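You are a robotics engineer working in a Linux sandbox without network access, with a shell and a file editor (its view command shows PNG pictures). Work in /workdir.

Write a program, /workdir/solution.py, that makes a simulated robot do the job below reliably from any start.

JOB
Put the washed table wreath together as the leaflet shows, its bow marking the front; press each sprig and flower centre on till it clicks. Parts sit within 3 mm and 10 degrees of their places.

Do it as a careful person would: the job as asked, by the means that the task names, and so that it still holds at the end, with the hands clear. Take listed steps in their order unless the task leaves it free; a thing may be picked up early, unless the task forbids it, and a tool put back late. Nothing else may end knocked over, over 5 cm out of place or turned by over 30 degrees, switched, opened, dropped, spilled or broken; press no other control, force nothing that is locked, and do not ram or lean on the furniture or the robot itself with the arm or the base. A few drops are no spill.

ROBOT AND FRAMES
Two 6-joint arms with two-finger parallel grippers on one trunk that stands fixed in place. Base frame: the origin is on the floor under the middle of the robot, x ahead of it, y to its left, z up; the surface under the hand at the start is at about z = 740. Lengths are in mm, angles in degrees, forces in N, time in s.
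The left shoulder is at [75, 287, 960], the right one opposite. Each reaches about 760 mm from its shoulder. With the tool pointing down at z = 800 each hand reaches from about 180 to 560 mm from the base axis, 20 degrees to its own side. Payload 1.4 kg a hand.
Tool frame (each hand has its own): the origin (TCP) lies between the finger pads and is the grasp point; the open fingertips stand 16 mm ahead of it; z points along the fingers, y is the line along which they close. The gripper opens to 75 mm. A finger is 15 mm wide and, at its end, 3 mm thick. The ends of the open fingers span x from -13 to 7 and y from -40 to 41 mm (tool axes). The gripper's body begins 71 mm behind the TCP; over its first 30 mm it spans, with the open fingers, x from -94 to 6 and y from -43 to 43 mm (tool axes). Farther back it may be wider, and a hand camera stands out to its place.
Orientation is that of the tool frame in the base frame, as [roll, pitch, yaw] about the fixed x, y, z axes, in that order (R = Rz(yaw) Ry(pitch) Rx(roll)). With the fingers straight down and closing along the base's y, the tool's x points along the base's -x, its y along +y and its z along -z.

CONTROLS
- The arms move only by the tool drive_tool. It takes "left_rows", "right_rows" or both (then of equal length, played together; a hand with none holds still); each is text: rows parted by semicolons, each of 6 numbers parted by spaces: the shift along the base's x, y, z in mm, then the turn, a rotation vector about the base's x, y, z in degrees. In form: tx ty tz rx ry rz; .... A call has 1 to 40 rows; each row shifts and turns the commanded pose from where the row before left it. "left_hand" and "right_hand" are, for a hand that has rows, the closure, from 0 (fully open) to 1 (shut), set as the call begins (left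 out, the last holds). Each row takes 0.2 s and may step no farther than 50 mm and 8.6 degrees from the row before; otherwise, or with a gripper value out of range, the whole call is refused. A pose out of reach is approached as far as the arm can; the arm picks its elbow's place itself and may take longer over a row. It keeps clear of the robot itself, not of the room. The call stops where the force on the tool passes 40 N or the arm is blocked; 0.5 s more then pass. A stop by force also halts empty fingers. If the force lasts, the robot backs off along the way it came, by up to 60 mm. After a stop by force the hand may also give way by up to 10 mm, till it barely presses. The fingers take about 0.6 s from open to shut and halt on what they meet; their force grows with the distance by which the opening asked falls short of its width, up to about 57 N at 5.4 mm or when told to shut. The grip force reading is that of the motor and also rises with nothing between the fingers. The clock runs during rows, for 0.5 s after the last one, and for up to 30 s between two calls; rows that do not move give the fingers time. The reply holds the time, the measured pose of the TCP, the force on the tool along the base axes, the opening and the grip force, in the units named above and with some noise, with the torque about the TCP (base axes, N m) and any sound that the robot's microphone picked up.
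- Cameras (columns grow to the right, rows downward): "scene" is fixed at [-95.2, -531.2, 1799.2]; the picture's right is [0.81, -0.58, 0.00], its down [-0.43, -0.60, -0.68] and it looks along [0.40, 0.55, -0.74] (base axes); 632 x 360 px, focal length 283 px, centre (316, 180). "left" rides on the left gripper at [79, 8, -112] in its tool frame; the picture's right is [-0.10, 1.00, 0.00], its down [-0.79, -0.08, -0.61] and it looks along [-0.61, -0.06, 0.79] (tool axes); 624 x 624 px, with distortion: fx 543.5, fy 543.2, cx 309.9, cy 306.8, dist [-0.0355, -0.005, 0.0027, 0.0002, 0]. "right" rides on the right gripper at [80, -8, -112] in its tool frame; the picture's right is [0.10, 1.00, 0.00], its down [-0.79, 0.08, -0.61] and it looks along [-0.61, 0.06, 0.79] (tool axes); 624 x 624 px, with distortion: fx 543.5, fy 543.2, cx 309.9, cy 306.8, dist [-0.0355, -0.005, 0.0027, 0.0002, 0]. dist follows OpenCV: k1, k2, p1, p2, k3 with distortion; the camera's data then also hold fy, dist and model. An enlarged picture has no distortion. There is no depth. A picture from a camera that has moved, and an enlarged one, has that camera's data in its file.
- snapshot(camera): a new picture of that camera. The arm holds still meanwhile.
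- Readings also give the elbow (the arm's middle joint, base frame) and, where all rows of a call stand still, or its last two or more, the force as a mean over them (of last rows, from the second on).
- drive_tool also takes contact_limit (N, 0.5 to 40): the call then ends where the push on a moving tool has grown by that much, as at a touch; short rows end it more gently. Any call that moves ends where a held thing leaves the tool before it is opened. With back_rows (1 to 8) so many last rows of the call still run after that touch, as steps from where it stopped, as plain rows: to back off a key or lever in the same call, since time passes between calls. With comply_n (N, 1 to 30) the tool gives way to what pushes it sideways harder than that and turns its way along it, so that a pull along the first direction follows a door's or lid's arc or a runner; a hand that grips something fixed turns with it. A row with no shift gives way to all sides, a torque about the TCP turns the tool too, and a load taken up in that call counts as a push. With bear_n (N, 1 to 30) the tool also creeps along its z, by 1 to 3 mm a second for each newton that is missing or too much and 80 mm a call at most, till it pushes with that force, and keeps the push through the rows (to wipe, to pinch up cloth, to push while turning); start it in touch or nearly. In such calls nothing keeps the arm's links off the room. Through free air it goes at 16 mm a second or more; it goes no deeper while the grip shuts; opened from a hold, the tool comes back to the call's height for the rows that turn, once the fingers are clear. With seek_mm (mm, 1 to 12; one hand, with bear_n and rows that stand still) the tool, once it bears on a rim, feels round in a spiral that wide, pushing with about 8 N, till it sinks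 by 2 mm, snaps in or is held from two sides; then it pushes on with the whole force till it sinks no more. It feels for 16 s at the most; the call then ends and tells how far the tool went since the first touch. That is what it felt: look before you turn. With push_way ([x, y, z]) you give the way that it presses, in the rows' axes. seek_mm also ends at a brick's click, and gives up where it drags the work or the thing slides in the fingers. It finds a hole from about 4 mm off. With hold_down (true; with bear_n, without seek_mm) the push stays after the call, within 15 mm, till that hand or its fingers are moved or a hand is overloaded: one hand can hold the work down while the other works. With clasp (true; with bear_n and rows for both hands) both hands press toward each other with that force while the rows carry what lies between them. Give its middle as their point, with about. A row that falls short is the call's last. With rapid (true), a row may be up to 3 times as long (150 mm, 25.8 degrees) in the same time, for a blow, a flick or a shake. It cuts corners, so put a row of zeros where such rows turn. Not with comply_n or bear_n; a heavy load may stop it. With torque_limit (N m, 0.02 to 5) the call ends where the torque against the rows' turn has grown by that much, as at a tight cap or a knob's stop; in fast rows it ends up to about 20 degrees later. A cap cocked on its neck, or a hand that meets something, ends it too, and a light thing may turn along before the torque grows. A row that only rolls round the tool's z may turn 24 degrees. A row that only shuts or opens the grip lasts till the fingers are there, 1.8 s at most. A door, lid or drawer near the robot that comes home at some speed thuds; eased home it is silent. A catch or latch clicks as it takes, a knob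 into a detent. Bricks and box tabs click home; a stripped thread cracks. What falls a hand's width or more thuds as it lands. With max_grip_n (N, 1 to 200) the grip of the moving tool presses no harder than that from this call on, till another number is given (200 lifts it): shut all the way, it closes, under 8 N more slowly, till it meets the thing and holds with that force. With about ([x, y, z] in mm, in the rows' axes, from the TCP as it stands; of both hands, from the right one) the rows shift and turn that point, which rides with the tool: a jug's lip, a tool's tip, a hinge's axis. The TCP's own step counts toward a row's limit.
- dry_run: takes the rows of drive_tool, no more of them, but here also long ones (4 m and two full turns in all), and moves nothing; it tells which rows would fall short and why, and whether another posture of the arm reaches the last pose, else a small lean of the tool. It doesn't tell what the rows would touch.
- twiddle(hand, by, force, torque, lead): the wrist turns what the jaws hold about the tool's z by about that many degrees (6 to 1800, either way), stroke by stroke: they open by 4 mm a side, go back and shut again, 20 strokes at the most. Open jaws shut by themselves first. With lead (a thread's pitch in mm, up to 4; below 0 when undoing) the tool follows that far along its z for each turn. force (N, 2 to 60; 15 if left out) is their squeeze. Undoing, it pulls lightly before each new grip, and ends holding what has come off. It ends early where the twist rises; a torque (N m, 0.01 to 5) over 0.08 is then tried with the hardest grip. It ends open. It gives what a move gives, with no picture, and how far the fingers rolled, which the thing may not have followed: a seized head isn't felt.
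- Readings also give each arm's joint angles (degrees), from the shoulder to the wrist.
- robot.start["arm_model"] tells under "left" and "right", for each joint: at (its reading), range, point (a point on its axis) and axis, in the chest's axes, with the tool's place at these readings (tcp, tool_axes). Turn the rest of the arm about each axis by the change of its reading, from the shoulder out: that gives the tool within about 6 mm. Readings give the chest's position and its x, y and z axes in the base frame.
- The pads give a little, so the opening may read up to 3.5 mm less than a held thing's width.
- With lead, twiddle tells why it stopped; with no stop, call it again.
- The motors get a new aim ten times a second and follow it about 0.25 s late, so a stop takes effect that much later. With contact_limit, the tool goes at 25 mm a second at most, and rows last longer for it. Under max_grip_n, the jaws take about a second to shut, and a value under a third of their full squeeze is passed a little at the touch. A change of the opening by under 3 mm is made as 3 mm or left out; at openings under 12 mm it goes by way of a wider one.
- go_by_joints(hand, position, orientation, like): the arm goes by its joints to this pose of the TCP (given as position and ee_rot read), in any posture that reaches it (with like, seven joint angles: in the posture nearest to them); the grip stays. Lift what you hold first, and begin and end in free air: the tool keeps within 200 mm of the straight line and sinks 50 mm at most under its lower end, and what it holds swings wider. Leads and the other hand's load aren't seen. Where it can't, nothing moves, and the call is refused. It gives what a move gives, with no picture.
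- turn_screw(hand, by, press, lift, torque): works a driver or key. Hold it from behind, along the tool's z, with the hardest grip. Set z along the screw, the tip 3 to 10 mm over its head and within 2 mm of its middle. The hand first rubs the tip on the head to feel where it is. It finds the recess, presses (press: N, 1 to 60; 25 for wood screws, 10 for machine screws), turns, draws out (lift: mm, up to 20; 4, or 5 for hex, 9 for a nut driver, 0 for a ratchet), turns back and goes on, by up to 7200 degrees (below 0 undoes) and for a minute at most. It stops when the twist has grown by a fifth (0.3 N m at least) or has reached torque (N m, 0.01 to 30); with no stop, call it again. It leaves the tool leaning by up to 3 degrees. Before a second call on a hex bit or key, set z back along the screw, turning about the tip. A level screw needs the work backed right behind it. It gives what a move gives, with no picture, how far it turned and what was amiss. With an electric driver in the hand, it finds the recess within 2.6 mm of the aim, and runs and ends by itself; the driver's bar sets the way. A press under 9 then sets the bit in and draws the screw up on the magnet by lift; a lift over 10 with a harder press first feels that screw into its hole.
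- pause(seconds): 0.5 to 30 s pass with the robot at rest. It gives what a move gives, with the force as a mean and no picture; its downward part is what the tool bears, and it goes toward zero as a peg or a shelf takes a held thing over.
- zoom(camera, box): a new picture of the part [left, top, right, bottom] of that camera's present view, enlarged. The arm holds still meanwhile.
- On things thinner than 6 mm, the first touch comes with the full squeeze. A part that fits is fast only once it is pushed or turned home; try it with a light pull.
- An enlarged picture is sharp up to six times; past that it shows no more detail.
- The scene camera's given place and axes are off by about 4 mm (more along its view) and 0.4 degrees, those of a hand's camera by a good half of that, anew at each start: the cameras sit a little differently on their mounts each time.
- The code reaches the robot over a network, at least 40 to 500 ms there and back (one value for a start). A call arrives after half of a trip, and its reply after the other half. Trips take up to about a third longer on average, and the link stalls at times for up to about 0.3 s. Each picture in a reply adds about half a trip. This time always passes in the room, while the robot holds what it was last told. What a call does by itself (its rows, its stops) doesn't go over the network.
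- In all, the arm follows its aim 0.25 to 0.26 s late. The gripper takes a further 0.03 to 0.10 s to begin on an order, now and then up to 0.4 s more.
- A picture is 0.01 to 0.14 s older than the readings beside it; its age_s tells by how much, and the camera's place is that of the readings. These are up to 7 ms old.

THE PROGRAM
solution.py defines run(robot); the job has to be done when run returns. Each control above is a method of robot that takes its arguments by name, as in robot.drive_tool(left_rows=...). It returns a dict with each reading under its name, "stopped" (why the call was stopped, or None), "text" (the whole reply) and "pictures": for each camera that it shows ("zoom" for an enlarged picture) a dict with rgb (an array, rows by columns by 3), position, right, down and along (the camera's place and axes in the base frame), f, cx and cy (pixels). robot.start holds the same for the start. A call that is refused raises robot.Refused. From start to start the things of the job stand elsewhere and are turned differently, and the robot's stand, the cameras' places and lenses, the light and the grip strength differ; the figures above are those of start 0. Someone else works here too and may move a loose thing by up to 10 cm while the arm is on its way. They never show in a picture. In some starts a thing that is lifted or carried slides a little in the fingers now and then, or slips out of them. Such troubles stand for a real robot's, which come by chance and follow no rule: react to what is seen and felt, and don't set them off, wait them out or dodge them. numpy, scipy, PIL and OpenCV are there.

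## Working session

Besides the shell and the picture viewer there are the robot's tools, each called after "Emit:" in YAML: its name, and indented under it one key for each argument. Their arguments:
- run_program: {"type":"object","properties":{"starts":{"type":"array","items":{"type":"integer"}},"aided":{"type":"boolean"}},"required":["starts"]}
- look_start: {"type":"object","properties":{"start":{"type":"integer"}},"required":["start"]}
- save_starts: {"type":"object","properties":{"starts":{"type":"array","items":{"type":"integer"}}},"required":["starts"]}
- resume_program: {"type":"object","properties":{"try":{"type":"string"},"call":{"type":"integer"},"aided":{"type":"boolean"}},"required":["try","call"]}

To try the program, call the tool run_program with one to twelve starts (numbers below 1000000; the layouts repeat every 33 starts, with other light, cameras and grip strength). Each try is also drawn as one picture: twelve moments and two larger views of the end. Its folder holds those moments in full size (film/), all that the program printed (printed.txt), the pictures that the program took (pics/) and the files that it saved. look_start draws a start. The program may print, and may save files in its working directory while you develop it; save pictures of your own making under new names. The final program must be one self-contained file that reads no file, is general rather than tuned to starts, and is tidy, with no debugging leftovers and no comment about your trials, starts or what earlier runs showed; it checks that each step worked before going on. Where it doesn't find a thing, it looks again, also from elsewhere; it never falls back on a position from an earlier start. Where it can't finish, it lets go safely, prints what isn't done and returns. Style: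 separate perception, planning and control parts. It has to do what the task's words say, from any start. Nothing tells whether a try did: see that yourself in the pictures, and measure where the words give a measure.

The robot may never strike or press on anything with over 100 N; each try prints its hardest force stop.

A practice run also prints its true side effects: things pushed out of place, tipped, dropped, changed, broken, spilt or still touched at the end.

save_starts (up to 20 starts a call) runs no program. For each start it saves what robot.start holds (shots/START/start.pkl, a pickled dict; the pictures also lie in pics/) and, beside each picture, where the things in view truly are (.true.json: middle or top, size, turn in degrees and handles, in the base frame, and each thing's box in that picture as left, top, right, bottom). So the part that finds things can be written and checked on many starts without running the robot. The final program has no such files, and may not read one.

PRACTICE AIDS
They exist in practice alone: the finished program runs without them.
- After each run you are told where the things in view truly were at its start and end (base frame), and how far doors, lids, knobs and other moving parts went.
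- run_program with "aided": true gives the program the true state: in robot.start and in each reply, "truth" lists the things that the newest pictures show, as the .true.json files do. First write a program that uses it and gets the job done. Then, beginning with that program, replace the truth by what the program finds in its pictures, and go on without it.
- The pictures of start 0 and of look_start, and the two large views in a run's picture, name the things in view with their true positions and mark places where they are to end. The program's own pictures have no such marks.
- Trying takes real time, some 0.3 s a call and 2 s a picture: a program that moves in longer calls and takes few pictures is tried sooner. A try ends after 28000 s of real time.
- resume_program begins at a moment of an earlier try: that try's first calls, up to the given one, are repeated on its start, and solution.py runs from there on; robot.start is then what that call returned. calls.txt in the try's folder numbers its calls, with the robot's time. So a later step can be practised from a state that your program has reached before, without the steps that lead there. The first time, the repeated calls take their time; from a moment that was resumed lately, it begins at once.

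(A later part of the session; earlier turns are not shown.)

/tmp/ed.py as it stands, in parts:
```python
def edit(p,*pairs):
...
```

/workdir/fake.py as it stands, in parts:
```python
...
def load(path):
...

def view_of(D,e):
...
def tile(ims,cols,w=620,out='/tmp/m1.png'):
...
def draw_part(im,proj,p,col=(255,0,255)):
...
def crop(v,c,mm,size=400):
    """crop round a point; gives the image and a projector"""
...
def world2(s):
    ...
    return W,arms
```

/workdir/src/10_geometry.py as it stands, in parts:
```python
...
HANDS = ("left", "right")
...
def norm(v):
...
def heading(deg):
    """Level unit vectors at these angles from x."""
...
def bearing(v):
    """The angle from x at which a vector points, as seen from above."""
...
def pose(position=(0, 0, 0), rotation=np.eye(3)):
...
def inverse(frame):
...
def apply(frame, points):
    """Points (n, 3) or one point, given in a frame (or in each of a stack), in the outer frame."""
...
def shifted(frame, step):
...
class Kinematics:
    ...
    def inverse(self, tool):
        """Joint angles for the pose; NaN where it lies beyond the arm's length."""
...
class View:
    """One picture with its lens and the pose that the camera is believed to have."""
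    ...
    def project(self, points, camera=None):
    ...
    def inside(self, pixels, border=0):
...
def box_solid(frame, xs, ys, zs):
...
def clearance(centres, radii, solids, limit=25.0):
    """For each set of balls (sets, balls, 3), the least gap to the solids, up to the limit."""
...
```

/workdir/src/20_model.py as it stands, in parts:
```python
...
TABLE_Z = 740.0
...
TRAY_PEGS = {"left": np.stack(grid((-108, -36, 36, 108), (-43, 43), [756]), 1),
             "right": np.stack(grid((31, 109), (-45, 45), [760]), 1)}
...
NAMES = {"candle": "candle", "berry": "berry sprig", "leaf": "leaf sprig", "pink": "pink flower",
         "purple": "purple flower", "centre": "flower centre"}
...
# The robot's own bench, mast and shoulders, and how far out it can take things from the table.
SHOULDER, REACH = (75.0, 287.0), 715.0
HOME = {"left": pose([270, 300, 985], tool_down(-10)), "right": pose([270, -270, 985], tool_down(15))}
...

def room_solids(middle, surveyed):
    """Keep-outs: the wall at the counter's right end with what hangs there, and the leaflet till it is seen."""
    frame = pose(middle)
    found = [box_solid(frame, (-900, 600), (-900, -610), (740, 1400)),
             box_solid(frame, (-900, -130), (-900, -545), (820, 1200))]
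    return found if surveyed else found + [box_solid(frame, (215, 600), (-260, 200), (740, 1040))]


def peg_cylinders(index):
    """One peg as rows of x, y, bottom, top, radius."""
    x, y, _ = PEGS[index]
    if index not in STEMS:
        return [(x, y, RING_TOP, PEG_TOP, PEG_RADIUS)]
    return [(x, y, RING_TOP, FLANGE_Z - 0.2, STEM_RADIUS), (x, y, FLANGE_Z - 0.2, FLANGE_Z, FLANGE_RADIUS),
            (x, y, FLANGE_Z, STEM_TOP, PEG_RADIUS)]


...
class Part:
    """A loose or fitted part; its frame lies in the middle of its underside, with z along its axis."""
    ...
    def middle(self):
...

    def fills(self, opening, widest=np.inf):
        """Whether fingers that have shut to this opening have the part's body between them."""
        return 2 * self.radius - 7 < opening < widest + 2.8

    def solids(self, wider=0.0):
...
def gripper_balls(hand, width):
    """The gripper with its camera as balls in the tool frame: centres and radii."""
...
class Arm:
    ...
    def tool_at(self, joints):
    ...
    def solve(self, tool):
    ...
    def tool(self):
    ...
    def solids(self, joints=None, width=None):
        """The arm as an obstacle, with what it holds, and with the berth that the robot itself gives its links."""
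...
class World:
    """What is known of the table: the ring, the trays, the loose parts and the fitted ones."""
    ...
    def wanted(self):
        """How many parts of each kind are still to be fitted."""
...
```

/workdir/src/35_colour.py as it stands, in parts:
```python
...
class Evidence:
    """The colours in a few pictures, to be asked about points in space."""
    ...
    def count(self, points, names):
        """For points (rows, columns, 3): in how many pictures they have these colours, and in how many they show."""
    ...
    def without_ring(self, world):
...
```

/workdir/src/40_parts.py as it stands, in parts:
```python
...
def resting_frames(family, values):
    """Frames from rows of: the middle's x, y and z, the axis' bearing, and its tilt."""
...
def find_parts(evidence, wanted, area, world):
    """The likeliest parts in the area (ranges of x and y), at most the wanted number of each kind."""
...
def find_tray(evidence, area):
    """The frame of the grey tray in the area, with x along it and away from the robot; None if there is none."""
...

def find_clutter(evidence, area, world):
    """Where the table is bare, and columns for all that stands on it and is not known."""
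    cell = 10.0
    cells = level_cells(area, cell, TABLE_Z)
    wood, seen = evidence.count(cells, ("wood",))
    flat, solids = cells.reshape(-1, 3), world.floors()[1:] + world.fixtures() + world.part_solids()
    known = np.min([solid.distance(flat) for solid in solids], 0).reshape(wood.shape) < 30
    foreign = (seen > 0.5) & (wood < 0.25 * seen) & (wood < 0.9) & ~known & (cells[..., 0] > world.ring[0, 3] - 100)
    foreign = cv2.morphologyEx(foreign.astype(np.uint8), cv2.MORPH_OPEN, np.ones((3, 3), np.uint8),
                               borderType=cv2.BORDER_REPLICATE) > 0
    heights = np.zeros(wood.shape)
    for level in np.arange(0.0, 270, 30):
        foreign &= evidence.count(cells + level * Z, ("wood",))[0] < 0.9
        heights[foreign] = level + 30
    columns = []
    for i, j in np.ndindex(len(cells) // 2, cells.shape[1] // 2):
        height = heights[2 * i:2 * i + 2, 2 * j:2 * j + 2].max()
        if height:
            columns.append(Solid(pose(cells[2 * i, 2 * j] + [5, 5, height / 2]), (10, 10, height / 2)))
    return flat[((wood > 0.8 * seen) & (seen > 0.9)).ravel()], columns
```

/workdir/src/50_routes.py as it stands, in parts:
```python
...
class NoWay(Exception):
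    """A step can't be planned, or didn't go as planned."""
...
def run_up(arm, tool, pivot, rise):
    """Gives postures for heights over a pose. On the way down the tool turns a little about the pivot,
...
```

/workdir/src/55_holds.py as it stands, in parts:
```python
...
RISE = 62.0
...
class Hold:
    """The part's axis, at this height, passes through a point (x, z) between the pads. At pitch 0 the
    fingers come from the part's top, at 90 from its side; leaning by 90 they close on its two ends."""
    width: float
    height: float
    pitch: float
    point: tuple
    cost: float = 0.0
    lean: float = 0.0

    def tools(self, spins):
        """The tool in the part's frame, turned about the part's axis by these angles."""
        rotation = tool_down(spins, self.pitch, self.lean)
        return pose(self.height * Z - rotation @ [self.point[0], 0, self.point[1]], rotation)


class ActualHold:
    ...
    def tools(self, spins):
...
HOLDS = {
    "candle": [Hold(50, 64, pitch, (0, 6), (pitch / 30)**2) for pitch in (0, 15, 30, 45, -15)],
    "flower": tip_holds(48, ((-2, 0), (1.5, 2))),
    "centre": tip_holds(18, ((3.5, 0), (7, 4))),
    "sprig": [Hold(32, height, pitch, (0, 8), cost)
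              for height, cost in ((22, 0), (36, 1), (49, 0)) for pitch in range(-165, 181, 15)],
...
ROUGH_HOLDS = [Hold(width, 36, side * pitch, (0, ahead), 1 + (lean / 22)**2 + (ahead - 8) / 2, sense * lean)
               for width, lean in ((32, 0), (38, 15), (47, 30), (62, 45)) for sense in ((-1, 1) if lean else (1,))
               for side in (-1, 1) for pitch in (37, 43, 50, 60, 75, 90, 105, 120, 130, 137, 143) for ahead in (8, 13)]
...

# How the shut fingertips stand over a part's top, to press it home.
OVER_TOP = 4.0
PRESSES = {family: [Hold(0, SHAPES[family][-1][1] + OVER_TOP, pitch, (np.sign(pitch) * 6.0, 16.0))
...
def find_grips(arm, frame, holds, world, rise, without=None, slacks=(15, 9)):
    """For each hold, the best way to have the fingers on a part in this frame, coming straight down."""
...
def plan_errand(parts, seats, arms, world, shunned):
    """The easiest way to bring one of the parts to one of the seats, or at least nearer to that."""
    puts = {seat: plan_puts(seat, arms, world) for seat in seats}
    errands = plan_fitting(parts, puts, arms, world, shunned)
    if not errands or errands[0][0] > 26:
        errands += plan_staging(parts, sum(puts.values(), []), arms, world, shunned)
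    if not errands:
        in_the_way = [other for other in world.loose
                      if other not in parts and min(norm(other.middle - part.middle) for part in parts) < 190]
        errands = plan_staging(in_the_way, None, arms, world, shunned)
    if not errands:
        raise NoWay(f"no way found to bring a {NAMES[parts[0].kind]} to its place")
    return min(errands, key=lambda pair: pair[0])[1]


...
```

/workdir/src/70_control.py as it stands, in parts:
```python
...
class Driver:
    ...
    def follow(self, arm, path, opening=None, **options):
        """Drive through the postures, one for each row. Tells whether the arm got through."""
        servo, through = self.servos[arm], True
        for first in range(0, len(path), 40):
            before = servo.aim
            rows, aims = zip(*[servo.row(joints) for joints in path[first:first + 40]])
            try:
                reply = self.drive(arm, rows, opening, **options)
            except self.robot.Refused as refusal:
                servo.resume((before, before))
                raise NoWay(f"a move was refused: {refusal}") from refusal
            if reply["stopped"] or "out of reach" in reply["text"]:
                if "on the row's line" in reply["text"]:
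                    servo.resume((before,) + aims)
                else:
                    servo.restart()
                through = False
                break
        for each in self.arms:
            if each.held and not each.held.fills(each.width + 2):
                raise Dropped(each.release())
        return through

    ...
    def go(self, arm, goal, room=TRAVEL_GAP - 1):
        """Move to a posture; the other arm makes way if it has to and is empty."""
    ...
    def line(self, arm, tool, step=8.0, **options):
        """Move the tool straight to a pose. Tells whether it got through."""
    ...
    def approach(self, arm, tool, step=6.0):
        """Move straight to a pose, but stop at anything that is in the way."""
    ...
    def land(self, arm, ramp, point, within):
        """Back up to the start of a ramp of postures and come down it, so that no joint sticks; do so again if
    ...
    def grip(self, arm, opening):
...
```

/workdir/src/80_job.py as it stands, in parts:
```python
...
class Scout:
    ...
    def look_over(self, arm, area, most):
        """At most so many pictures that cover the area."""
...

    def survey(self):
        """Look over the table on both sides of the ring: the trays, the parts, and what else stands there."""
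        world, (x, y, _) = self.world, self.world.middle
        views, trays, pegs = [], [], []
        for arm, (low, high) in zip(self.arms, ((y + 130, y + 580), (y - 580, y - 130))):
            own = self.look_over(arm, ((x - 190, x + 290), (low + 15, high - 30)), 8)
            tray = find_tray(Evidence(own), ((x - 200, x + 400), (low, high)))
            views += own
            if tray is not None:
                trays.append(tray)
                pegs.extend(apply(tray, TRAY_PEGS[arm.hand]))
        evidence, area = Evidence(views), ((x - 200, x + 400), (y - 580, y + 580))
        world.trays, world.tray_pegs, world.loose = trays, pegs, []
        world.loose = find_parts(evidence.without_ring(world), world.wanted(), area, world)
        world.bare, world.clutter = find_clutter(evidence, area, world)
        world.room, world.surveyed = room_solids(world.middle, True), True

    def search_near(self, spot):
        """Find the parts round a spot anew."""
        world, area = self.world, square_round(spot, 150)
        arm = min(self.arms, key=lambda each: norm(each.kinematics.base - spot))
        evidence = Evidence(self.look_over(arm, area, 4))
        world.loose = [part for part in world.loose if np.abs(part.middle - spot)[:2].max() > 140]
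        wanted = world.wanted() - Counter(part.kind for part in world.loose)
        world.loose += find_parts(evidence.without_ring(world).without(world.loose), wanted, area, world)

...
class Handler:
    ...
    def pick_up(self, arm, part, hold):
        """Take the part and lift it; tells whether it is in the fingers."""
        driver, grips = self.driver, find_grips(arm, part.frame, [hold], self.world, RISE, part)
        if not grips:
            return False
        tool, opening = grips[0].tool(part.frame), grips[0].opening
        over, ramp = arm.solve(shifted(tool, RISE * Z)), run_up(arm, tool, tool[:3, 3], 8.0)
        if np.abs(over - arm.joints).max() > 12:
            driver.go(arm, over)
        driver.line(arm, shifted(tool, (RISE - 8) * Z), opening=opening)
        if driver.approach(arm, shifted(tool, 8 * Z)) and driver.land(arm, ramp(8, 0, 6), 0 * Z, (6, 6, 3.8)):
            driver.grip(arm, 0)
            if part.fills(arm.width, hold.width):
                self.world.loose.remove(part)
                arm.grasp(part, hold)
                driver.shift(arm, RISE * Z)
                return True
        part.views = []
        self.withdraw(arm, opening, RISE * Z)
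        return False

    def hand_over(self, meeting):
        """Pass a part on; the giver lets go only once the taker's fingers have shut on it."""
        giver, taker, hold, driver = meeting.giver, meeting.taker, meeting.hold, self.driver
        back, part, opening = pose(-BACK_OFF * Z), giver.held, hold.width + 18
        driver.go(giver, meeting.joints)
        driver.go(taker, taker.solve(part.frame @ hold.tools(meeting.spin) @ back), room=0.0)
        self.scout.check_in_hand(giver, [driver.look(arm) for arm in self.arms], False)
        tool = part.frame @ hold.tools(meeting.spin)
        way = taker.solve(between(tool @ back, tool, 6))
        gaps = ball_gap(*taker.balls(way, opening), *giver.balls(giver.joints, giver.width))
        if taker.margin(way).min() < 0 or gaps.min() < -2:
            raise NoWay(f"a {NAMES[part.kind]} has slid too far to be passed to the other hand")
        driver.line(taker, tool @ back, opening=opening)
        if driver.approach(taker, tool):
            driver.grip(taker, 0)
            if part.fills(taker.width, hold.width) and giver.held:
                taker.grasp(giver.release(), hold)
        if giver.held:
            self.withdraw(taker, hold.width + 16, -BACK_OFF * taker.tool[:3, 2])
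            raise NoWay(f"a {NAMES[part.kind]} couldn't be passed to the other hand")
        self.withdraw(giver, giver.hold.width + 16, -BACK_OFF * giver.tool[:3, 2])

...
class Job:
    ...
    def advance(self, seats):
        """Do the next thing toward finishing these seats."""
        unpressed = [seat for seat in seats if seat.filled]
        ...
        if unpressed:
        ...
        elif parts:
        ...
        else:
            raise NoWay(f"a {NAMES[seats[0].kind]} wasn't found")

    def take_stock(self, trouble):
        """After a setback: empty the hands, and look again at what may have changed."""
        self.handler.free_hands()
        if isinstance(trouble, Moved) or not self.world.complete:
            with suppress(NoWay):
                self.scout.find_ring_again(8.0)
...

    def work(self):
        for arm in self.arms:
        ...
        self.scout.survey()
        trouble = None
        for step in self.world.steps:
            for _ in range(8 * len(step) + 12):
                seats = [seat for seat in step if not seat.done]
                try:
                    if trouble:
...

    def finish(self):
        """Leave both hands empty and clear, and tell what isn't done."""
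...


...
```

View /tmp/m1.png

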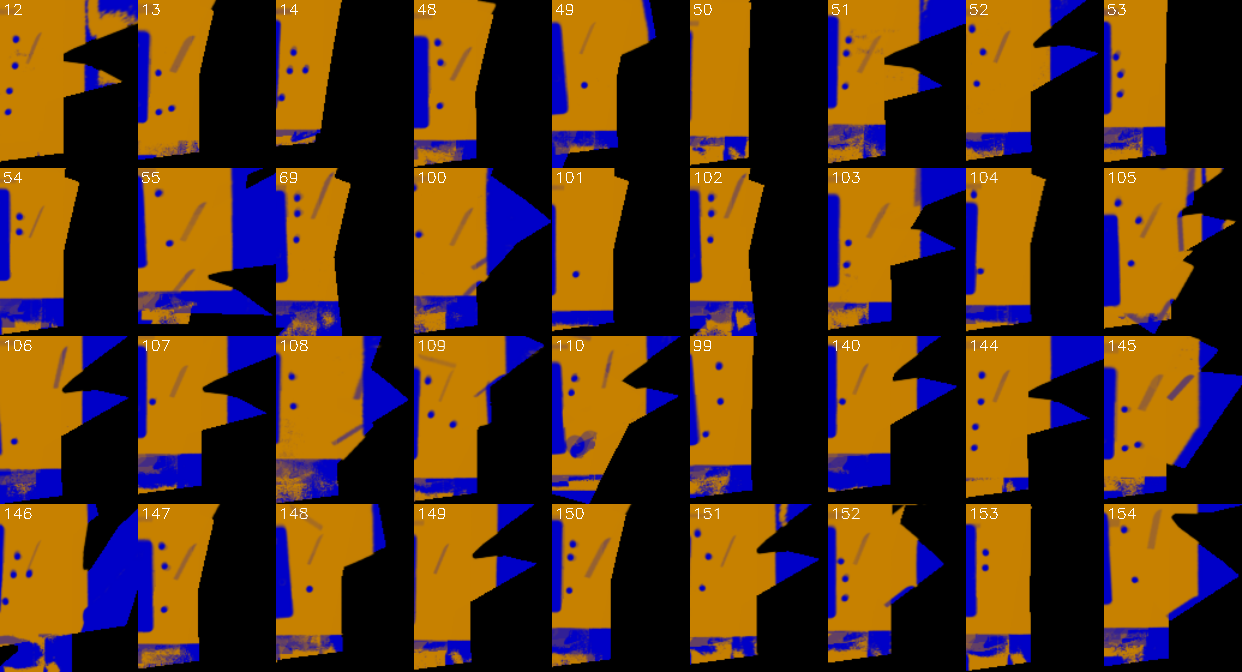

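```bash
cd /workdir && cat > /tmp/w4.py <<'E'
exec(open('/workdir/fake.py').read())
import json,os
rows={}
for s in sorted(map(int,os.listdir('/workdir/shots'))):
    T=[t for f in glob.glob(f'/workdir/shots/{s}/pics/*.true.json') for t in json.load(open(f))['things']]
    rows[s]=([t for t in T if t['name']=='wreath ring'][0]['centre'],[(t['name'],np.array(t['centre'])) for t in T if 'size' in t and t['name'].split()[-1] in('sprig','flower','centre','candle')])
for d in sorted(glob.glob('/workdir/runs/02[2-4]_*')):
    s=int(d.split('start')[1])%33
    if s in rows: continue
    D=pickle.load(open(d+'/log.pkl','rb')); e=[e for e in D['views'] if e['who']=='close_look'][0]
    rows[s]=(e['ring'][:3,3],[(k,Part(k,f).middle) for k,f in e['loose']])
for s,(c,P) in sorted(rows.items()):
    p=np.array([q for _,q in P]); r=np.hypot(p[:,0]-60,np.abs(p[:,1])-300); rel=p-c; i=r.argmax()
    print(s,np.round(c[:2]).astype(int),'far',int(r[i]),P[i][0][:6],np.round(p[i]).astype(int),'relx',int(rel[:,0].min()),int(rel[:,0].max()),'rely',int(rel[:,1].min()),int(rel[:,1].max()))
E
python3 /tmp/w4.py
```

```text
0 [416  20] far 593 berry  [653 287 755] relx -154 237 rely -356 461
1 [411 -46] far 620 leaf s [680 297 756] relx -85 269 rely -329 423
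2 [512  44] far 651 berry  [709 360 756] relx -114 197 rely -480 349
3 [472 174] far 663 berry  [705 455 756] relx -103 233 rely -470 406
4 [434 -33] far 516 leaf s [574 254 760] relx -105 140 rely -469 367
5 [494  82] far 604 leaf s [662 357 755] relx -126 168 rely -448 366
6 [425  88] far 550 leaf s [607 362 756] relx -158 182 rely -490 383
7 [380 -10] far 510 leaf s [570 296 756] relx -102 190 rely -450 378
8 [477  59] far 657 leaf s [716 344 757] relx -40 239 rely -449 390
9 [394 -49] far 597 berry  [657 307 756] relx -65 263 rely -459 394
10 [509 116] far 660 berry  [708 427 756] relx -143 199 rely -527 355
11 [402 129] far 475 plasti [ 513 -154  758] relx -137 116 rely -487 336
12 [459  44] far 534 centre [ 583 -410  748] relx -143 123 rely -454 420
13 [404  24] far 548 leaf [608 312 757] relx -130 204 rely -513 372
14 [467 107] far 646 berry [697 407 755] relx -104 230 rely -499 386
15 [458  40] far 631 leaf [691 319 756] relx -142 232 rely -490 360
16 [466 137] far 630 leaf [678 424 756] relx -90 212 rely -510 432
17 [443  82] far 630 berry [684 396 755] relx -96 240 rely -363 389
18 [438   8] far 633 berry [694 285 756] relx -80 255 rely -470 413
19 [478  99] far 668 leaf [722 390 757] relx -129 243 rely -458 384
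20 [451   7] far 672 berry [732 314 755] relx -90 281 rely -456 410
21 [475 136] far 574 purple [ 614 -149  758] relx -87 146 rely -467 373
22 [399  27] far 598 leaf [658 275 756] relx -64 259 rely -504 353
23 [402  67] far 500 berry  [550 404 759] relx -66 148 rely -475 360
24 [482 -35] far 675 berry  [732 228 756] relx -95 250 rely -468 403
25 [480  29] far 641 leaf s [701 291 756] relx -117 221 rely -433 393
26 [488  41] far 603 leaf s [657 387 757] relx -118 169 rely -448 446
27 [401 131] far 635 leaf s [687 404 756] relx -85 286 rely -477 346
28 [398  38] far 455 berry  [504 402 774] relx -137 115 rely -450 465
29 [373 -88] far 516 flower [ 539 -493  748] relx -99 166 rely -405 498
30 [458  64] far 556 leaf s [612 371 757] relx -159 154 rely -460 452
31 [531  88] far 632 berry  [651 524 755] relx -119 147 rely -546 436
32 [484  75] far 730 berry  [782 408 756] relx -87 298 rely -443 420
```

```bash
cd /workdir && cat > /tmp/f4.py <<'E'
exec(open('/workdir/fake.py').read())
import json
W,arms=world2(32); a=arms[0]
for p in W.loose:
    if p.family=='sprig': print(p.kind,p.middle,(p.axis*100).round(), round(norm((p.middle-a.kinematics.base)[:2])))
print(a.kinematics.base,a.kinematics.limits.tolist(),a.errors if hasattr(a,'errors') else '')
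p=max(W.loose,key=lambda p:p.middle[0])
print([(((c.low+c.high)/2)[:2].round().tolist(),c.high[2]) for c in W.clutter if norm(((c.low+c.high)/2-p.middle)[:2])<110])
print([t for f in glob.glob('/workdir/shots/32/pics/*scene.true.json') for t in json.load(open(f))['things'] if t['centre'][0]>750])
print(W.trays[0][:2,3],bearing(W.trays[0][:3,0]))
fs=sorted(glob.glob('/workdir/runs/025_start32/pics/*_left.json'))
ims=[]
for f in fs[1:30]:
    q=json.load(open(f)); q['rgb']=cv2.imread(f[:-5]+'.png')[...,::-1].copy(); v=View(q); v.pose=a.tool_at(a.kinematics.inverse(v.stated@inverse(a.stated_mount)))@a.mount
    if v.inside(v.project(p.middle),40) and len(ims)<4: im,pr=crop(v,p.middle,260); draw_part(im,pr,p); ims.append(im)
tile(ims,4,w=320)
E
python3 /tmp/f4.py; cat src/50_routes.py
```

```text
berry [456.5 397.1 775. ] [  0.   0. 100.] 408
berry [400.5 502.3 759.9] [-45.  89.  -3.] 396
berry [782.5 416.1 755.1] [71. 70.  1.] 732
berry [538.1 359.6 759.3] [-84.  54.  -3.] 482
leaf [392.4 437.9 758.4] [-16.  99.  -1.] 360
leaf [450.3 456.9 760. ] [-87.  49.  -3.] 420
leaf [633.2 389.7 775.6] [  0.   0. 100.] 580
leaf [537.3 456.5 772.4] [  0.   0. 100.] 502
[ 60.2 300.  960.1] [[-148.0, 173.0], [-88.0, 118.0], [2.0, 175.0], [-88.0, 88.0], [2.0, 178.0], [-118.0, 118.0]] 
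[]
[{'name': 'berry sprig', 'centre': [782.0, 408.0, 756.0], 'size': [32.0, 32.0, 61.0], 'yaw': 36.0, 'tilt': 90, 'foot_top_z': [740.0, 772.0], 'box': [345, 150, 352, 158]}]
[492.4 438.5] 0.05314209280804505


# ======================================================================================
# PLANNING: routes through free air, and places to look from
# ======================================================================================

class NoWay(Exception):
    """A step can't be planned, or didn't go as planned."""


class Dropped(NoWay):
    """A part has left the fingers."""

    def __init__(self, part):
        super().__init__(f"a {NAMES[part.kind]} slipped out of the fingers")
        self.part = part


class Moved(NoWay):
    """A part isn't where it was last seen."""

    def __init__(self, part):
        super().__init__(f"a {NAMES[part.kind]} is no longer where it was seen")
        self.part = part


TRAVEL_GAP = 14.0
ORIENTATIONS = tool_down(*grid(np.arange(0, 360, 15), np.arange(-30, 76, 12.5), np.arange(-30, 31, 15)))


def gaps_at(arm, joints, solids, width=None, limit=25.0):
    """How far the arm stays from the solids in each of these postures."""
    centres, radii = arm.balls(joints, arm.width if width is None else width, loaded=True)
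    return np.minimum(clearance(centres, radii, solids, limit), arm.own_gap(joints) + TRAVEL_GAP)


def joint_line(first, second, step=2.0):
    count = int(np.ceil(np.abs(second - first).max() / step)) + 1
    return first + (second - first) * np.linspace(0, 1, count + 1)[1:, None]


def travel(first, second):
    """A measure for the length of a move between postures."""
    return norm((second - first) * [1, 1, 0.8, 0.6, 0.5, 0.4])


def lifted(arm, joints):
    """Postures above this one, some of them drawn in toward the shoulder."""
    tool = arm.tool_at(joints)
    up, back = grid((35, 70, 110, 160), (0, 40, 90))
    outward = unit((tool[:3, 3] - arm.kinematics.base) * [1, 1, 0])
    higher = arm.solve(shifted(tool, up[:, None] * Z - back[:, None] * outward))
    return list(higher[arm.margin(higher) > 2]) + [joints + [0, -step, 0, 0, 0, 0] for step in (8, 18)]


class Passage:
    """The free air for one arm between two postures. Only close to an end, and only toward
    a group of solids that is near at that end, may the way be tighter than usual."""

    def __init__(self, arm, goal, groups):
        self.arm, self.ends, self.groups = arm, np.array([arm.joints, goal]), groups
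        self.tightest, self.known = self.gaps(self.ends) - 1.0, {}

    def gaps(self, joints):
        balls = self.arm.balls(joints, self.arm.width, loaded=True)
        found = [clearance(*balls, solids, TRAVEL_GAP) for solids in self.groups]
        return np.stack(found + [self.arm.own_gap(joints) + TRAVEL_GAP], -1)

    def free(self, first, second):
        key = frozenset((first.tobytes(), second.tobytes()))
            postures = joint_line(first, second)
            away = np.maximum(travel(postures[:, None], self.ends) - 8, 0)
            needed = (self.tightest + away[..., None]).min(1).clip(max=TRAVEL_GAP)
            self.known[key] = (self.gaps(postures) >= needed).all()

    def plain_route(self):
        """Postures to pass, the goal last: straight if that is free, else over the top; None if both are blocked."""
        start, goal = self.ends
        if self.free(start, goal):
            return [goal]
        home, outs, ins = self.arm.home, lifted(self.arm, start), lifted(self.arm, goal)
        routes = [[via] for via in outs + ins + [home]] + [[a, b] for a in outs + [home] for b in ins + [home]]
        routes = [[start] + route + [goal] for route in routes + [[a, home, b] for a in outs for b in ins]]
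        routes.sort(key=lambda route: sum(map(travel, route, route[1:])) + 5 * len(route))
        return next((route[1:] for route in routes if all(map(self.free, route, route[1:]))), None)

    def winding_route(self):
        """A route found by growing trees of random steps from both ends till they meet; None if they don't."""
        rng, trees = np.random.default_rng(0), [[[end]] for end in self.ends]

        def nearest(tree, joints):
            return min(tree, key=lambda branch: travel(branch[-1], joints))
        for side in (0, 1) * 400:
            wish = (self.ends[side] + self.arm.home) / 2 + 35 * rng.normal(size=6)
            branch = nearest(trees[side], wish)
            step = branch[-1] + (wish - branch[-1]) * rng.uniform(4, 16) / travel(branch[-1], wish)
            if self.arm.margin(step) > 2 and self.free(branch[-1], step):
                trees[side].append(branch + [step])
                if self.free(step, nearest(trees[1 - side], step)[-1]):
                    return self.shortened(nearest(trees[0], step) + nearest(trees[1], step)[::-1])
        return None

    def shortened(self, route):
        kept = [0]
        while kept[-1] < len(route) - 1:
            kept.append(next(index for index in range(len(route) - 1, 0, -1)
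                             if self.free(route[kept[-1]], route[index])))
        return [route[index] for index in kept[1:]]


def viewpoints(arm, target, distances, solids, rows=(-130,), gap=TRAVEL_GAP + 4):
    """Free postures whose camera has the target at these distances and picture rows; also the cameras."""
    distance, row = grid(distances, rows)
    sights = unit(np.c_[0 * row, row, np.full(len(row), 543.0)]) * distance[:, None]
    spots = apply(arm.mount, sights)
    tools = pose(target - np.einsum("oij,sj->osi", ORIENTATIONS, spots), ORIENTATIONS[:, None]).reshape(-1, 4, 4)
    joints = arm.solve(tools)
    joints = joints[arm.margin(joints) > 4]
    joints = joints[gaps_at(arm, joints, solids, limit=gap + 1) > gap]
    return joints, arm.tool_at(joints) @ arm.mount


def elevation(cameras, target):
    return 90 - angle_between(cameras[..., :3, 3] - target, Z)


def in_short_order(start, postures):
    """The postures in an order that needs little travel."""
    left, ordered = list(postures), []
    while left:
        start = left.pop(int(np.argmin([travel(start, joints) for joints in left])))
        ordered.append(start)
    return ordered


def varied_views(arm, ring, solids, count):
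    """Postures that see the ring and differ from each other as much as they can."""
    middle = apply(ring, RING_TOP * Z)
    joints, cameras = viewpoints(arm, middle, (250, 310, 380), solids, rows=(-110,), gap=28)
    joints = joints[(elevation(cameras, middle) > 33) & (arm.margin(joints) > 9) & (np.abs(joints[:, 4] - 90) < 42)]
    chosen = [joints[norm(joints - joints.mean(0)).argmin()]]
    while len(chosen) < count:
        chosen.append(joints[np.min([norm((joints - c) * [1.5, 1, 1, 1, 1, 0.6]) for c in chosen], 0).argmax()])
    return chosen


def seen_by(cameras, points, open_fingers=True):
    """For each hand camera and each point, whether it shows the point beside or between the fingers."""
    local = apply(inverse(cameras), points)
    across, down = np.abs(local[..., 0] / local[..., 2]), local[..., 1] / local[..., 2]
    past, through = (across < 0.5) & (down < -0.2), open_fingers & (across < 0.17) & (down < 0.25)
    return (local[..., 2] > 0) & (down > -0.5) & (past | through)


def close_views(arm, part, over, solids):
    """Postures near the one over a part that see it from above, and from half-way up and another side."""
    joints, cameras = viewpoints(arm, part.middle, (200, 260), solids, rows=(-120,))
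    if not len(joints):
        return []
    rise, way = elevation(cameras, part.middle), travel(joints, over) / 2
    change = angle_between(cameras[:, :3, 3] - part.middle, apply(arm.tool_at(over), arm.mount[:3, 3]) - part.middle)
    return [joints[np.argmin(way + np.abs(rise - 48) - np.minimum(change, 45))], joints[np.argmin(way - rise)]]


def covering_views(arm, cells, solids, most, distances=(270, 350, 440)):
    """Postures from which the cells are all seen steeply, if they can be, and twice."""
    aims = cells[np.linspace(0, len(cells) - 1, min(len(cells), 14)).astype(int)]
    found = [viewpoints(arm, aim, distances, solids, rows=(-190,)) for aim in aims]
    joints, cameras = map(np.concatenate, zip(*found))
    sight = cameras[:, None, :3, 3] - cells
    steep, near = np.clip(unit(sight)[..., 2] - 0.45, 0, 0.45), np.clip(380 / norm(sight), 0, 1)
    worth = seen_by(cameras, cells, not arm.held) * steep * near
    worth *= (1 - np.abs(joints[:, 4] - 90) / 250 - np.abs(joints[:, 5]) / 900)[:, None]
    lacking, chosen = np.ones(len(cells)), []
    while len(chosen) < most:
        best = int((worth @ lacking**2).argmax())
        if chosen and worth[best] @ lacking**2 < 0.004 * len(cells):
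            break
        chosen.append(joints[best])
        lacking *= 1 - 1.6 * worth[best]
        worth[norm(cameras[:, :3, 3] - cameras[best, :3, 3]) < 50] = 0
    return in_short_order(arm.joints, chosen)


def side_views(helper, holder, target, solids, world, count):
    """Postures from which the helper sees the lower end of what the holder holds, from differing sides."""
    mouth, radius, is_sprig = holder.held.frame[:3, 3], holder.held.shape[0][2], holder.held.family == "sprig"
    joints, cameras = viewpoints(helper, (mouth + target) / 2, (190, 260, 340), solids, rows=(-150,))
    low = np.abs(elevation(cameras, mouth) - 25) < 23
    joints, eyes, rise = joints[low], cameras[low, :3, 3], elevation(cameras[low], mouth)
    if not len(joints):
        return []
    blinds = [solid for part in world.fitted for solid in part.solids()]
    greens = [solid for part in world.fitted + world.loose if is_sprig and part.kind == "leaf"
              for solid in part.solids(8.0)]

    def sight_gap(point, start):
        lines = point + unit(eyes - point)[:, None] * np.arange(start, 150, 5.0)[:, None]
        past_hand = ball_gap(lines, np.zeros(lines.shape[1]), *holder.balls(holder.joints, holder.width))
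        return np.minimum(clearance(lines, 0.0, blinds, 6.0), past_hand)
    behind = mouth + unit(mouth - eyes)[:, None] * np.arange(0, 500, 12.0)[:, None]
    costs = (strain(helper, joints) + norm(eyes - mouth) / 120 + ((rise - 17) / (10 if is_sprig else 18))**2
             + travel(helper.joints, joints) / 80
             + np.clip(4 - sight_gap(mouth, radius + 3), 0, 6) * 2 + np.clip(3 - sight_gap(target, 8), 0, 3)
             + np.clip(4 - clearance(behind, 0.0, greens, 6.0), 0, 8) / 3)
    sides, chosen = [bearing(holder.tool[:3, 0] if abs(holder.tool[2, 0]) < 0.9 else holder.tool[:3, 2])], []
    for _ in range(count):
        alike = np.cos(np.radians(bearing(eyes - mouth) - sides[-1]))**2
        best = (costs + 6 * alike).argmin()
        if chosen and (alike[best] > 0.7 or costs[best] > 14):
            break
        chosen.append(joints[best])
        sides.append(bearing(eyes[best] - mouth))
    return chosen


def run_up(arm, tool, pivot, rise):
    """Gives postures for heights over a pose. On the way down the tool turns a little about the pivot,
    so that every joint keeps moving."""
    def postures(heights, turns):
        raised = pose(pivot + heights[:, None] * Z, from_rotvec(turns * heights[:, None] / rise))
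        return arm.solve(raised @ pose(-pivot) @ tool)
    turns = np.stack(grid(*[np.linspace(-0.32, 0.32, 7) * rise] * 3), 1)
    starts = postures(np.full(len(turns), rise), turns)
    moves = np.abs(starts - arm.solve(tool))
    worth = np.minimum(moves / (rise / 8), 1).min(1) - 0.2 * moves.max(1) / rise - 0.1 * norm(turns) / rise
    best = turns[np.where(arm.margin(starts) > 0.5, worth, -9).argmax()]
    return lambda *heights: postures(np.linspace(*heights), best)
```

View /tmp/m1.png

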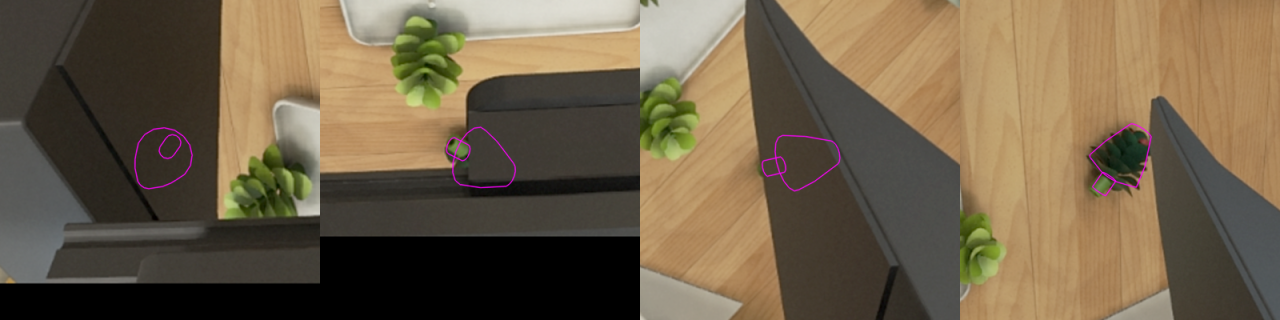

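```bash
cd /workdir && cat > /tmp/f5.py <<'E'
exec(open('/workdir/fake.py').read())
W,arms=world2(32); a=arms[0]; W.loose=[]; W.clutter=[]
pit=np.arange(-172.5,181,7.5)
sets={'now':HOLDS['sprig']+ROUGH_HOLDS,
 'tube':[Hold(13,6,p,(0,12),0,0) for p in pit],
 'tube_lean':[Hold(13+abs(l)/5,6,p,(0,12),0,l) for p in pit for l in (-15,15)],
 'low':[Hold(32,21,p,(0,13),0,0) for p in pit],
 'top':[Hold(32,54,p,(0,13),0,0) for p in pit]}
for name,holds in sets.items():
    row=[]
    for ang in range(0,181,15):
        best=0
        for r in range(670,775,8):
            f=resting_frames('sprig',np.r_[a.kinematics.base[:2]+r*heading(8.5)[:2],756,8.5+ang,90]); p=Part('berry',f)
            g=find_grips(a,f,holds,W,RISE,p)
            if g: best=r
            elif r>best+16 and best: break
        row.append(best)
    print(name,row,flush=True)
E
time python3 /tmp/f5.py
```

```text
now [686, 702, 694, 694, 694, 686, 686, 686, 694, 710, 702, 710, 702]
tube [718, 726, 758, 766, 758, 750, 742, 734, 734, 718, 710, 694, 670]
tube_lean [750, 750, 766, 758, 750, 750, 742, 726, 726, 718, 718, 702, 702]
low [710, 702, 710, 686, 678, 0, 0, 0, 0, 678, 694, 694, 686]
top [670, 678, 0, 670, 0, 0, 0, 0, 686, 694, 702, 726, 718]
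real	0m19.933s
user	0m19.942s
sys	0m0.484s
```

```bash
cd /workdir && cat > /tmp/f6.py <<'E'
exec(open('/workdir/fake.py').read())
W,arms=world2(32); a=arms[0]; W.loose=[]; W.clutter=[]
crown=Part('berry',pose()).solids()[1:]
def gap(h):
    out=[]
    for w in (h.width,h.width+9,h.width+15):
        c,r=gripper_balls('left',round(w)); out.append(clearance(apply(h.tools(0.),c)[None],r,crown)[0])
    return min(out)
pit=np.arange(-165,181,15)
print([(int(p),round(gap(Hold(13,5,p,(0,12))),1)) for p in pit])
ok=[p for p in pit if gap(Hold(13,5,p,(0,12)))>0]
sets={'tube':[Hold(13,5,p,(0,12),0,0) for p in ok],
 'tube_lean':[Hold(13+abs(l)/5,5,p,(0,12),0,l) for p in ok for l in (-15,0,15)],
 'top_lean':[Hold(32+abs(l)*.4,54,p,(0,13),0,l) for p in range(-90,91,15) for l in (-15,0,15)]}
for name,holds in sets.items():
    row=[]
    for ang in range(-165,181,15):
        best=0
        for r in range(670,775,8):
            f=resting_frames('sprig',np.r_[a.kinematics.base[:2]+r*heading(8.5)[:2],756,8.5+ang,90]); p=Part('berry',f)
            g=find_grips(a,f,holds,W,RISE,p)
            if g: best=r
            elif r>best+16 and best: break
        row.append(best)
    print(name,row,flush=True)
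f=resting_frames('sprig',np.r_[782,408,756,36,90])
for g in find_grips(a,f,sets['tube_lean']+sets['top_lean'],W,RISE,Part('berry',f))[:8]:
    t=g.tool(f); print(g.hold.pitch,g.hold.lean,g.spin,g.opening,round(g.cost,1),a.solve(t),'closing tilt',round(np.degrees(np.arcsin(abs(t[2,1])))))
E
time python3 /tmp/f6.py
```

```text
[(-165, np.float64(3.5)), (-150, np.float64(2.3)), (-135, np.float64(1.5)), (-120, np.float64(1.1)), (-105, np.float64(1.1)), (-90, np.float64(1.5)), (-75, np.float64(-1.7)), (-60, np.float64(-4.0)), (-45, np.float64(-6.6)), (-30, np.float64(-8.7)), (-15, np.float64(-9.5)), (0, np.float64(-9.4)), (15, np.float64(-9.3)), (30, np.float64(-9.5)), (45, np.float64(-9.5)), (60, np.float64(-9.5)), (75, np.float64(-8.3)), (90, np.float64(-7.0)), (105, np.float64(-5.2)), (120, np.float64(-2.6)), (135, np.float64(0.6)), (150, np.float64(2.1)), (165, np.float64(3.4)), (180, np.float64(5.0))]
tube [0, 0, 0, 0, 702, 734, 750, 758, 766, 750, 726, 694, 726, 742, 766, 758, 750, 734, 702, 0, 0, 0, 0, 0]
tube_lean [0, 0, 0, 0, 702, 734, 750, 758, 766, 758, 750, 734, 750, 758, 766, 758, 750, 734, 702, 0, 0, 0, 0, 0]
top_lean [710, 710, 702, 686, 0, 0, 0, 0, 0, 0, 0, 0, 0, 0, 0, 0, 0, 0, 0, 686, 702, 710, 710, 694]
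150 -15 330.0 31.0 4.3 [ -4.8  81.5  39.7   4.5 111.6  53.2] closing tilt 29
135 0 315.0 22.0 4.5 [-13.2  80.8  46.5  -7.3  78.1  50.5] closing tilt 45
-120 15 120.0 25.0 8.0 [ -10.8   77.5   56.2   -7.4   64.2 -108.9] closing tilt 57
135 -15 315.0 25.0 8.2 [-11.7  84.   33.5  11.1  85.6  61. ] closing tilt 43
real	0m9.445s
user	0m9.348s
sys	0m0.256s
```

```bash
cd /workdir && cp -r src old/src_025 && cat /tmp/ed.py && python3 - <<'E'
exec(open('/tmp/ed.py').read())
edit('src/20_model.py',
 ('SHOULDER, REACH = (75.0, 287.0), 715.0','SHOULDER, REACH = (75.0, 287.0), 745.0'),
 (('def room_solids(middle, surveyed):','def peg_cylinders'),'''# How far to the right of the ring the table may end, at the wall.
TABLE_END = (640.0, 740.0)


def room_solids(middle, surveyed, end=TABLE_END[0]):
    """Keep-outs: the wall at the table's right end with its towel rail, and the leaflet till it is seen."""
    frame = pose(middle)
    found = [box_solid(frame, (-900, 600), (-900, 30 - end), (740, 1400)),
             box_solid(frame, (-900, -130), (-900, 95 - end), (820, 1200)),
             box_solid(frame, (-900, -40), (-900, 70 - end), (1140, 1200))]
    return found if surveyed else found + [box_solid(frame, (215, 600), (-260, 200), (740, 1040))]


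'''),
 ('''    def fills(self, opening, widest=np.inf):
        """Whether fingers that have shut to this opening have the part's body between them."""
        return 2 * self.radius - 7 < opening < widest + 2.8
''','''    def least_opening(self, hold):
        """Fingers that shut farther than this in the hold haven't got the part between them."""
        return min(2 * self.radius, hold.width) - 7

    def fills(self, opening, hold):
        """Whether fingers that have shut to this opening have the part in the hold."""
        return self.least_opening(hold) < opening < hold.width + 2.8
'''))
edit('src/70_control.py',('if each.held and not each.held.fills(each.width + 2):','if each.held and each.width < each.held.least_opening(each.hold) - 2:'))
edit('src/50_routes.py',('class Dropped(NoWay):','''class Stuck(NoWay):
    """No part for the next step has been found, or none can be brought to its place."""


class Dropped(NoWay):'''))
edit('src/55_holds.py',
 ('''fingers come from the part's top, at 90 from its side; leaning by 90 they close on its two ends."""''',
  '''fingers come from the part's top, at 90 from its side; leaning by 90 they close on its two ends.
    The entry is how far they slide in along their own direction, after coming down."""'''),
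 ('''    lean: float = 0.0
''','''    lean: float = 0.0
    entry: float = 0.0
'''),
 ('''
# How the shut fingertips stand''','''
# Ways to fetch a sprig at the very end of the arm's reach: by its tube, or by the tip of its crown.
ROUGH_HOLDS += [Hold(13 + abs(lean) / 5, 5, pitch, (0, 12), 9 + abs(lean) / 15, lean, 16.0)
                for pitch in (135, 142, 150, 158, -158, -150, -142, -135, -120, -105, -90) for lean in (-15, 0, 15)]
ROUGH_HOLDS += [Hold(32 + abs(lean) / 3, 54, side * pitch, (0, 13), 9 + abs(lean) / 15, lean, 16.0)
                for side in (-1, 1) for pitch in (22, 30, 37, 45) for lean in (-15, 0, 15)]

# How the shut fingertips stand'''),
 ('raise NoWay(f"no way found to bring a','raise Stuck(f"no way found to bring a'))
edit('src/40_parts.py',('def find_clutter(','''def find_table_end(evidence, middle):
    """How far to the right of the ring's middle the table is seen to go on."""
    ends = np.arange(*TABLE_END, 4.0)
    cells = middle + np.stack(np.meshgrid(np.arange(-120.0, 200, 8), -ends, [TABLE_Z]), -1)[:, :, 0]
    wood, seen = evidence.count(cells, ("wood",))
    bare = (seen.sum(1) > 6) & (wood.sum(1) > 0.7 * seen.sum(1))
    return ends[max(np.cumprod(bare).sum() - 1, 0)]


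def find_clutter('''))
edit('src/80_job.py',
 (('    def survey(self):','    def search_near'),'''    def survey(self):
        """Look over the table on both sides of the ring: the trays, the parts, and what else stands there.
        Every survey after the first takes in the table's margins too."""
        world, (x, y, _) = self.world, self.world.middle
        views, trays, pegs = [], [], []
        sides, margins = ((y + 130, y + 580), (y - 580, y - 130)), ((y + 500, y + 620), (y - 750, y - 540))
        for arm, (low, high), margin in zip(self.arms, sides, margins):
            own = self.look_over(arm, ((x - 190, x + 290), (low + 15, high - 30)), 8)
            if world.surveyed:
                own += self.look_over(arm, ((x - 150, x + 200), margin), 2)
                own += self.look_over(arm, ((x + 270, x + 380), (low, high)), 2)
            tray = find_tray(Evidence(own), ((x - 200, x + 400), (low, high)))
            views += own
            if tray is not None:
                trays.append(tray)
                pegs.extend(apply(tray, TRAY_PEGS[arm.hand]))
        evidence, area = Evidence(views), ((x - 200, x + 400), (y - 630, y + 610))
        world.trays, world.tray_pegs, world.loose = trays, pegs, []
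        world.loose = find_parts(evidence.without_ring(world), world.wanted(), area, world)
        world.bare, world.clutter = find_clutter(evidence, area, world)
        end = find_table_end(evidence, world.middle) if world.surveyed else TABLE_END[0]
        world.room, world.surveyed = room_solids(world.middle, True, end), True

'''),
 (('        tool, opening = grips[0].tool(part.frame), grips[0].opening','                self.world.loose.remove(part)'),'''        tool, opening = grips[0].tool(part.frame), grips[0].opening
        entry = tool @ pose(-hold.entry * Z)
        over, ramp = arm.solve(shifted(entry, RISE * Z)), run_up(arm, entry, entry[:3, 3], 8.0)
        if np.abs(over - arm.joints).max() > 12:
            driver.go(arm, over)
        driver.line(arm, shifted(entry, (RISE - 8) * Z), opening=opening)
        if driver.approach(arm, shifted(entry, 8 * Z)) and driver.land(arm, ramp(8, 0, 6), 0 * Z, (6, 6, 3.8)):
            if hold.entry:
                driver.approach(arm, tool, 3.0)
            driver.grip(arm, 0)
            if part.fills(arm.width, hold):
'''),
 ('part.fills(taker.width, hold.width)','part.fills(taker.width, hold)'),
 ('raise NoWay(f"a {NAMES[seats[0].kind]} wasn\'t found")','raise Stuck(f"a {NAMES[seats[0].kind]} wasn\'t found")'),
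 ('''        if isinstance(trouble, Moved) or not self.world.complete:
            self.scout.survey()''','''        if isinstance(trouble, (Moved, Stuck)) or not self.world.complete:
            self.scout.survey()'''),
 (('        trouble = None\n        for step in self.world.steps:','    def finish'),'''        for step in self.world.steps:
            self.do_step(step)

'''),
 ('    def work(self):','''    def do_step(self, step):
        """Work on one of the leaflet's steps till it is done, or till setbacks have become too many."""
        setbacks, trouble = [], None
        for _ in range(8 * len(step) + 12):
            try:
                if trouble:
                    self.take_stock(trouble)
                    trouble = None
                seats = [seat for seat in step if not seat.done]
                if not seats:
                    return
                self.advance(seats)
            except NoWay as setback:
                trouble = setback
                setbacks.append(setback)
            if sum(isinstance(setback, Stuck) for setback in setbacks) > 4:
                break
        if not all(seat.done for seat in step):
            raise trouble or NoWay("a step couldn't be finished")

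    def work(self):'''))
E
grep -n "fills(" src/*.py; sed -n '/    def do_step/,/    def finish/p' src/80_job.py | tail -12
```

```text
def edit(p,*pairs):
    p='/workdir/'+p; s=open(p).read()
    for a,b in pairs:
        if isinstance(a,tuple):
            i=s.index(a[0]); j=s.index(a[1],i) if a[1] else len(s); s=s[:i]+b+s[j:]
        else:
            assert s.count(a)==1,(p,a,s.count(a)); s=s.replace(a,b)
    open(p,'w').write(s)
src/20_model.py:116:    def fills(self, opening, hold):
src/80_job.py:216:            if part.fills(arm.width, hold):
src/80_job.py:240:            if part.fills(taker.width, hold) and giver.held:
        if not all(seat.done for seat in step):
            raise trouble or NoWay("a step couldn't be finished")

    def work(self):
        for arm in self.arms:
            self.driver.go_home(arm)
        self.scout.measure_ring()
        self.scout.survey()
        for step in self.world.steps:
            self.do_step(step)

    def finish(self):
```

```bash
cd /workdir && cat > /tmp/s1.py <<'E'
exec(open('/workdir/fake.py').read())
for d in sorted(glob.glob('/workdir/runs/02[2-4]_*'))[int(sys.argv[1])::2]:
    D=load(d+'/log.pkl'); sv=[]
    for e in D['views']:
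        if e['who']=='survey': sv.append(e)
        elif sv: break
    W=World(); W.ring=sv[0]['ring']; W.middle=W.ring[:3,3]; x,y,_=W.middle; views=[]
    for h,side in zip(HANDS,((y+130,y+580),(y-580,y-130))):
        own=[view_of(D,q) for q in sv if q['hand']==h]; t=find_tray(Evidence(own),((x-200,x+400),side)); views+=own
        if t is not None: W.trays.append(t); W.tray_pegs.extend(apply(t,TRAY_PEGS[h]))
    ev=Evidence(views); P=find_parts(ev.without_ring(W),W.wanted(),((x-200,x+400),(y-630,y+610)),W)
    old=[Part(k,f) for k,f in e['loose']]
    odd=[(p.kind,p.middle.round().tolist()) for p in P if min([norm(p.middle-o.middle) for o in old if o.kind==p.kind]+[99])>10]
    print(d.split('start')[1],int(d.split('start')[1])%33,len(P),len(old),odd,'end',find_table_end(ev,W.middle),flush=True)
E
(OMP_NUM_THREADS=1 python3 /tmp/s1.py 0 > /tmp/o0 2>&1 & OMP_NUM_THREADS=1 python3 /tmp/s1.py 1 > /tmp/o1 2>&1; wait); cat /tmp/o0 /tmp/o1 | sort -k2n | tr '\n' ';'
```

```text
99 0 17 17 [] end 640.0;100 1 17 17 [] end 640.0;101 2 17 17 [] end 640.0;102 3 17 17 [] end 640.0;69 3 17 17 [] end 640.0;103 4 17 17 [] end 704.0;104 5 17 17 [] end 644.0;105 6 17 17 [] end 688.0;106 7 17 17 [] end 672.0;107 8 17 17 [] end 696.0;140 8 17 17 [] end 696.0;108 9 17 17 [] end 688.0;109 10 17 17 [] end 644.0;110 11 17 17 [] end 712.0;12 12 17 17 [] end 680.0;144 12 17 17 [] end 680.0;13 13 17 17 [] end 640.0;145 13 17 17 [] end 712.0;14 14 17 17 [] end 640.0;146 14 17 17 [] end 688.0;147 15 17 17 [] end 640.0;48 15 17 17 [] end 652.0;148 16 17 17 [] end 720.0;49 16 17 16 [('berry', [446.0, 396.0, 775.0]), ('berry', [476.0, 360.0, 760.0])] end 716.0;149 17 17 17 [] end 676.0;50 17 17 17 [] end 640.0;150 18 17 17 [] end 640.0;51 18 17 17 [] end 700.0;151 19 17 17 [] end 684.0;52 19 17 17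 [] end 680.0;152 20 17 17 [] end 692.0;53 20 17 17 [] end 640.0;153 21 17 17 [] end 640.0;54 21 17 17 [] end 648.0;154 22 17 17 [] end 712.0;55 22 17 17 [] end 712.0;
```

```bash
cd /workdir && cat > /tmp/f7.py <<'E'
exec(open('/workdir/fake.py').read())
for s,end in ((31,712),(26,690),(32,672)):
    W,arms=world2(s); W.loose=[]; W.clutter=[]; W.room=room_solids(W.middle,True,end); x,y,_=W.middle
    print(s,'rows: rel x; cols: distance from the edge 190..70')
    for rx in (-170,-130,-90,-30,60,160):
        print('  ',rx,[ (lambda g: round(g[0].cost) if g else None)(find_grips(arms[1],pose([x+rx,y-end+d,740]),HOLDS['centre'],W,RISE)) for d in range(190,69,-20)])
W,arms=world2(32); far=max(W.loose,key=lambda p:p.middle[0]); far.frame=resting_frames('sprig',np.r_[782,408,756,36,90])
W.loose=[p for p in W.loose if p.kind!='candle' and (p.kind!='berry' or p is far)]
W.steps[0][0].filled=True
for q in W.steps[1][:3]: q.filled=True
t=time.time(); e=plan_errand([far],W.steps[1][3:],arms,W,[]); print(time.time()-t,e.part is far,e.part.middle,e.pick.hold,e.pick.cost,e.pick.opening,e.spot[:3,3],e.put.cost)
E
python3 /tmp/f7.py
```

```text
31 rows: rel x; cols: distance from the edge 190..70
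   -170 [0, 0, 3, 5, None, None, None]
   -130 [0, 0, 0, 6, 17, None, None]
   -90 [0, 0, 0, 0, 8, None, None]
   -30 [0, 0, 0, 0, 1, 3, 5]
   60 [1, 1, 1, 1, 1, 4, 5]
   160 [3, 3, 3, 3, 3, 15, None]
26 rows: rel x; cols: distance from the edge 190..70
   -170 [0, 0, 3, 5, None, None, None]
   -130 [0, 0, 1, 5, 16, None, None]
   -90 [0, 0, 0, 0, 7, None, None]
   -30 [0, 0, 0, 0, 1, 3, 5]
   60 [0, 1, 1, 1, 1, 3, 5]
   160 [2, 2, 2, 2, 2, 5, None]
32 rows: rel x; cols: distance from the edge 190..70
   -170 [0, 0, 3, 6, None, None, None]
   -130 [0, 0, 1, 6, 17, None, None]
   -90 [0, 0, 0, 0, 8, None, None]
   -30 [0, 0, 0, 0, 1, 3, 5]
   60 [0, 0, 0, 0, 1, 3, 5]
   160 [1, 1, 2, 2, 2, 4, None]
8.743077993392944 True [782. 408. 756.] Hold(width=16.0, height=5, pitch=150, point=(0, 12), cost=10.0, lean=-15, entry=16.0) 14.333137341233076 31.0 [ 397.2 -167.5  759.5] 11.294905721120633
```

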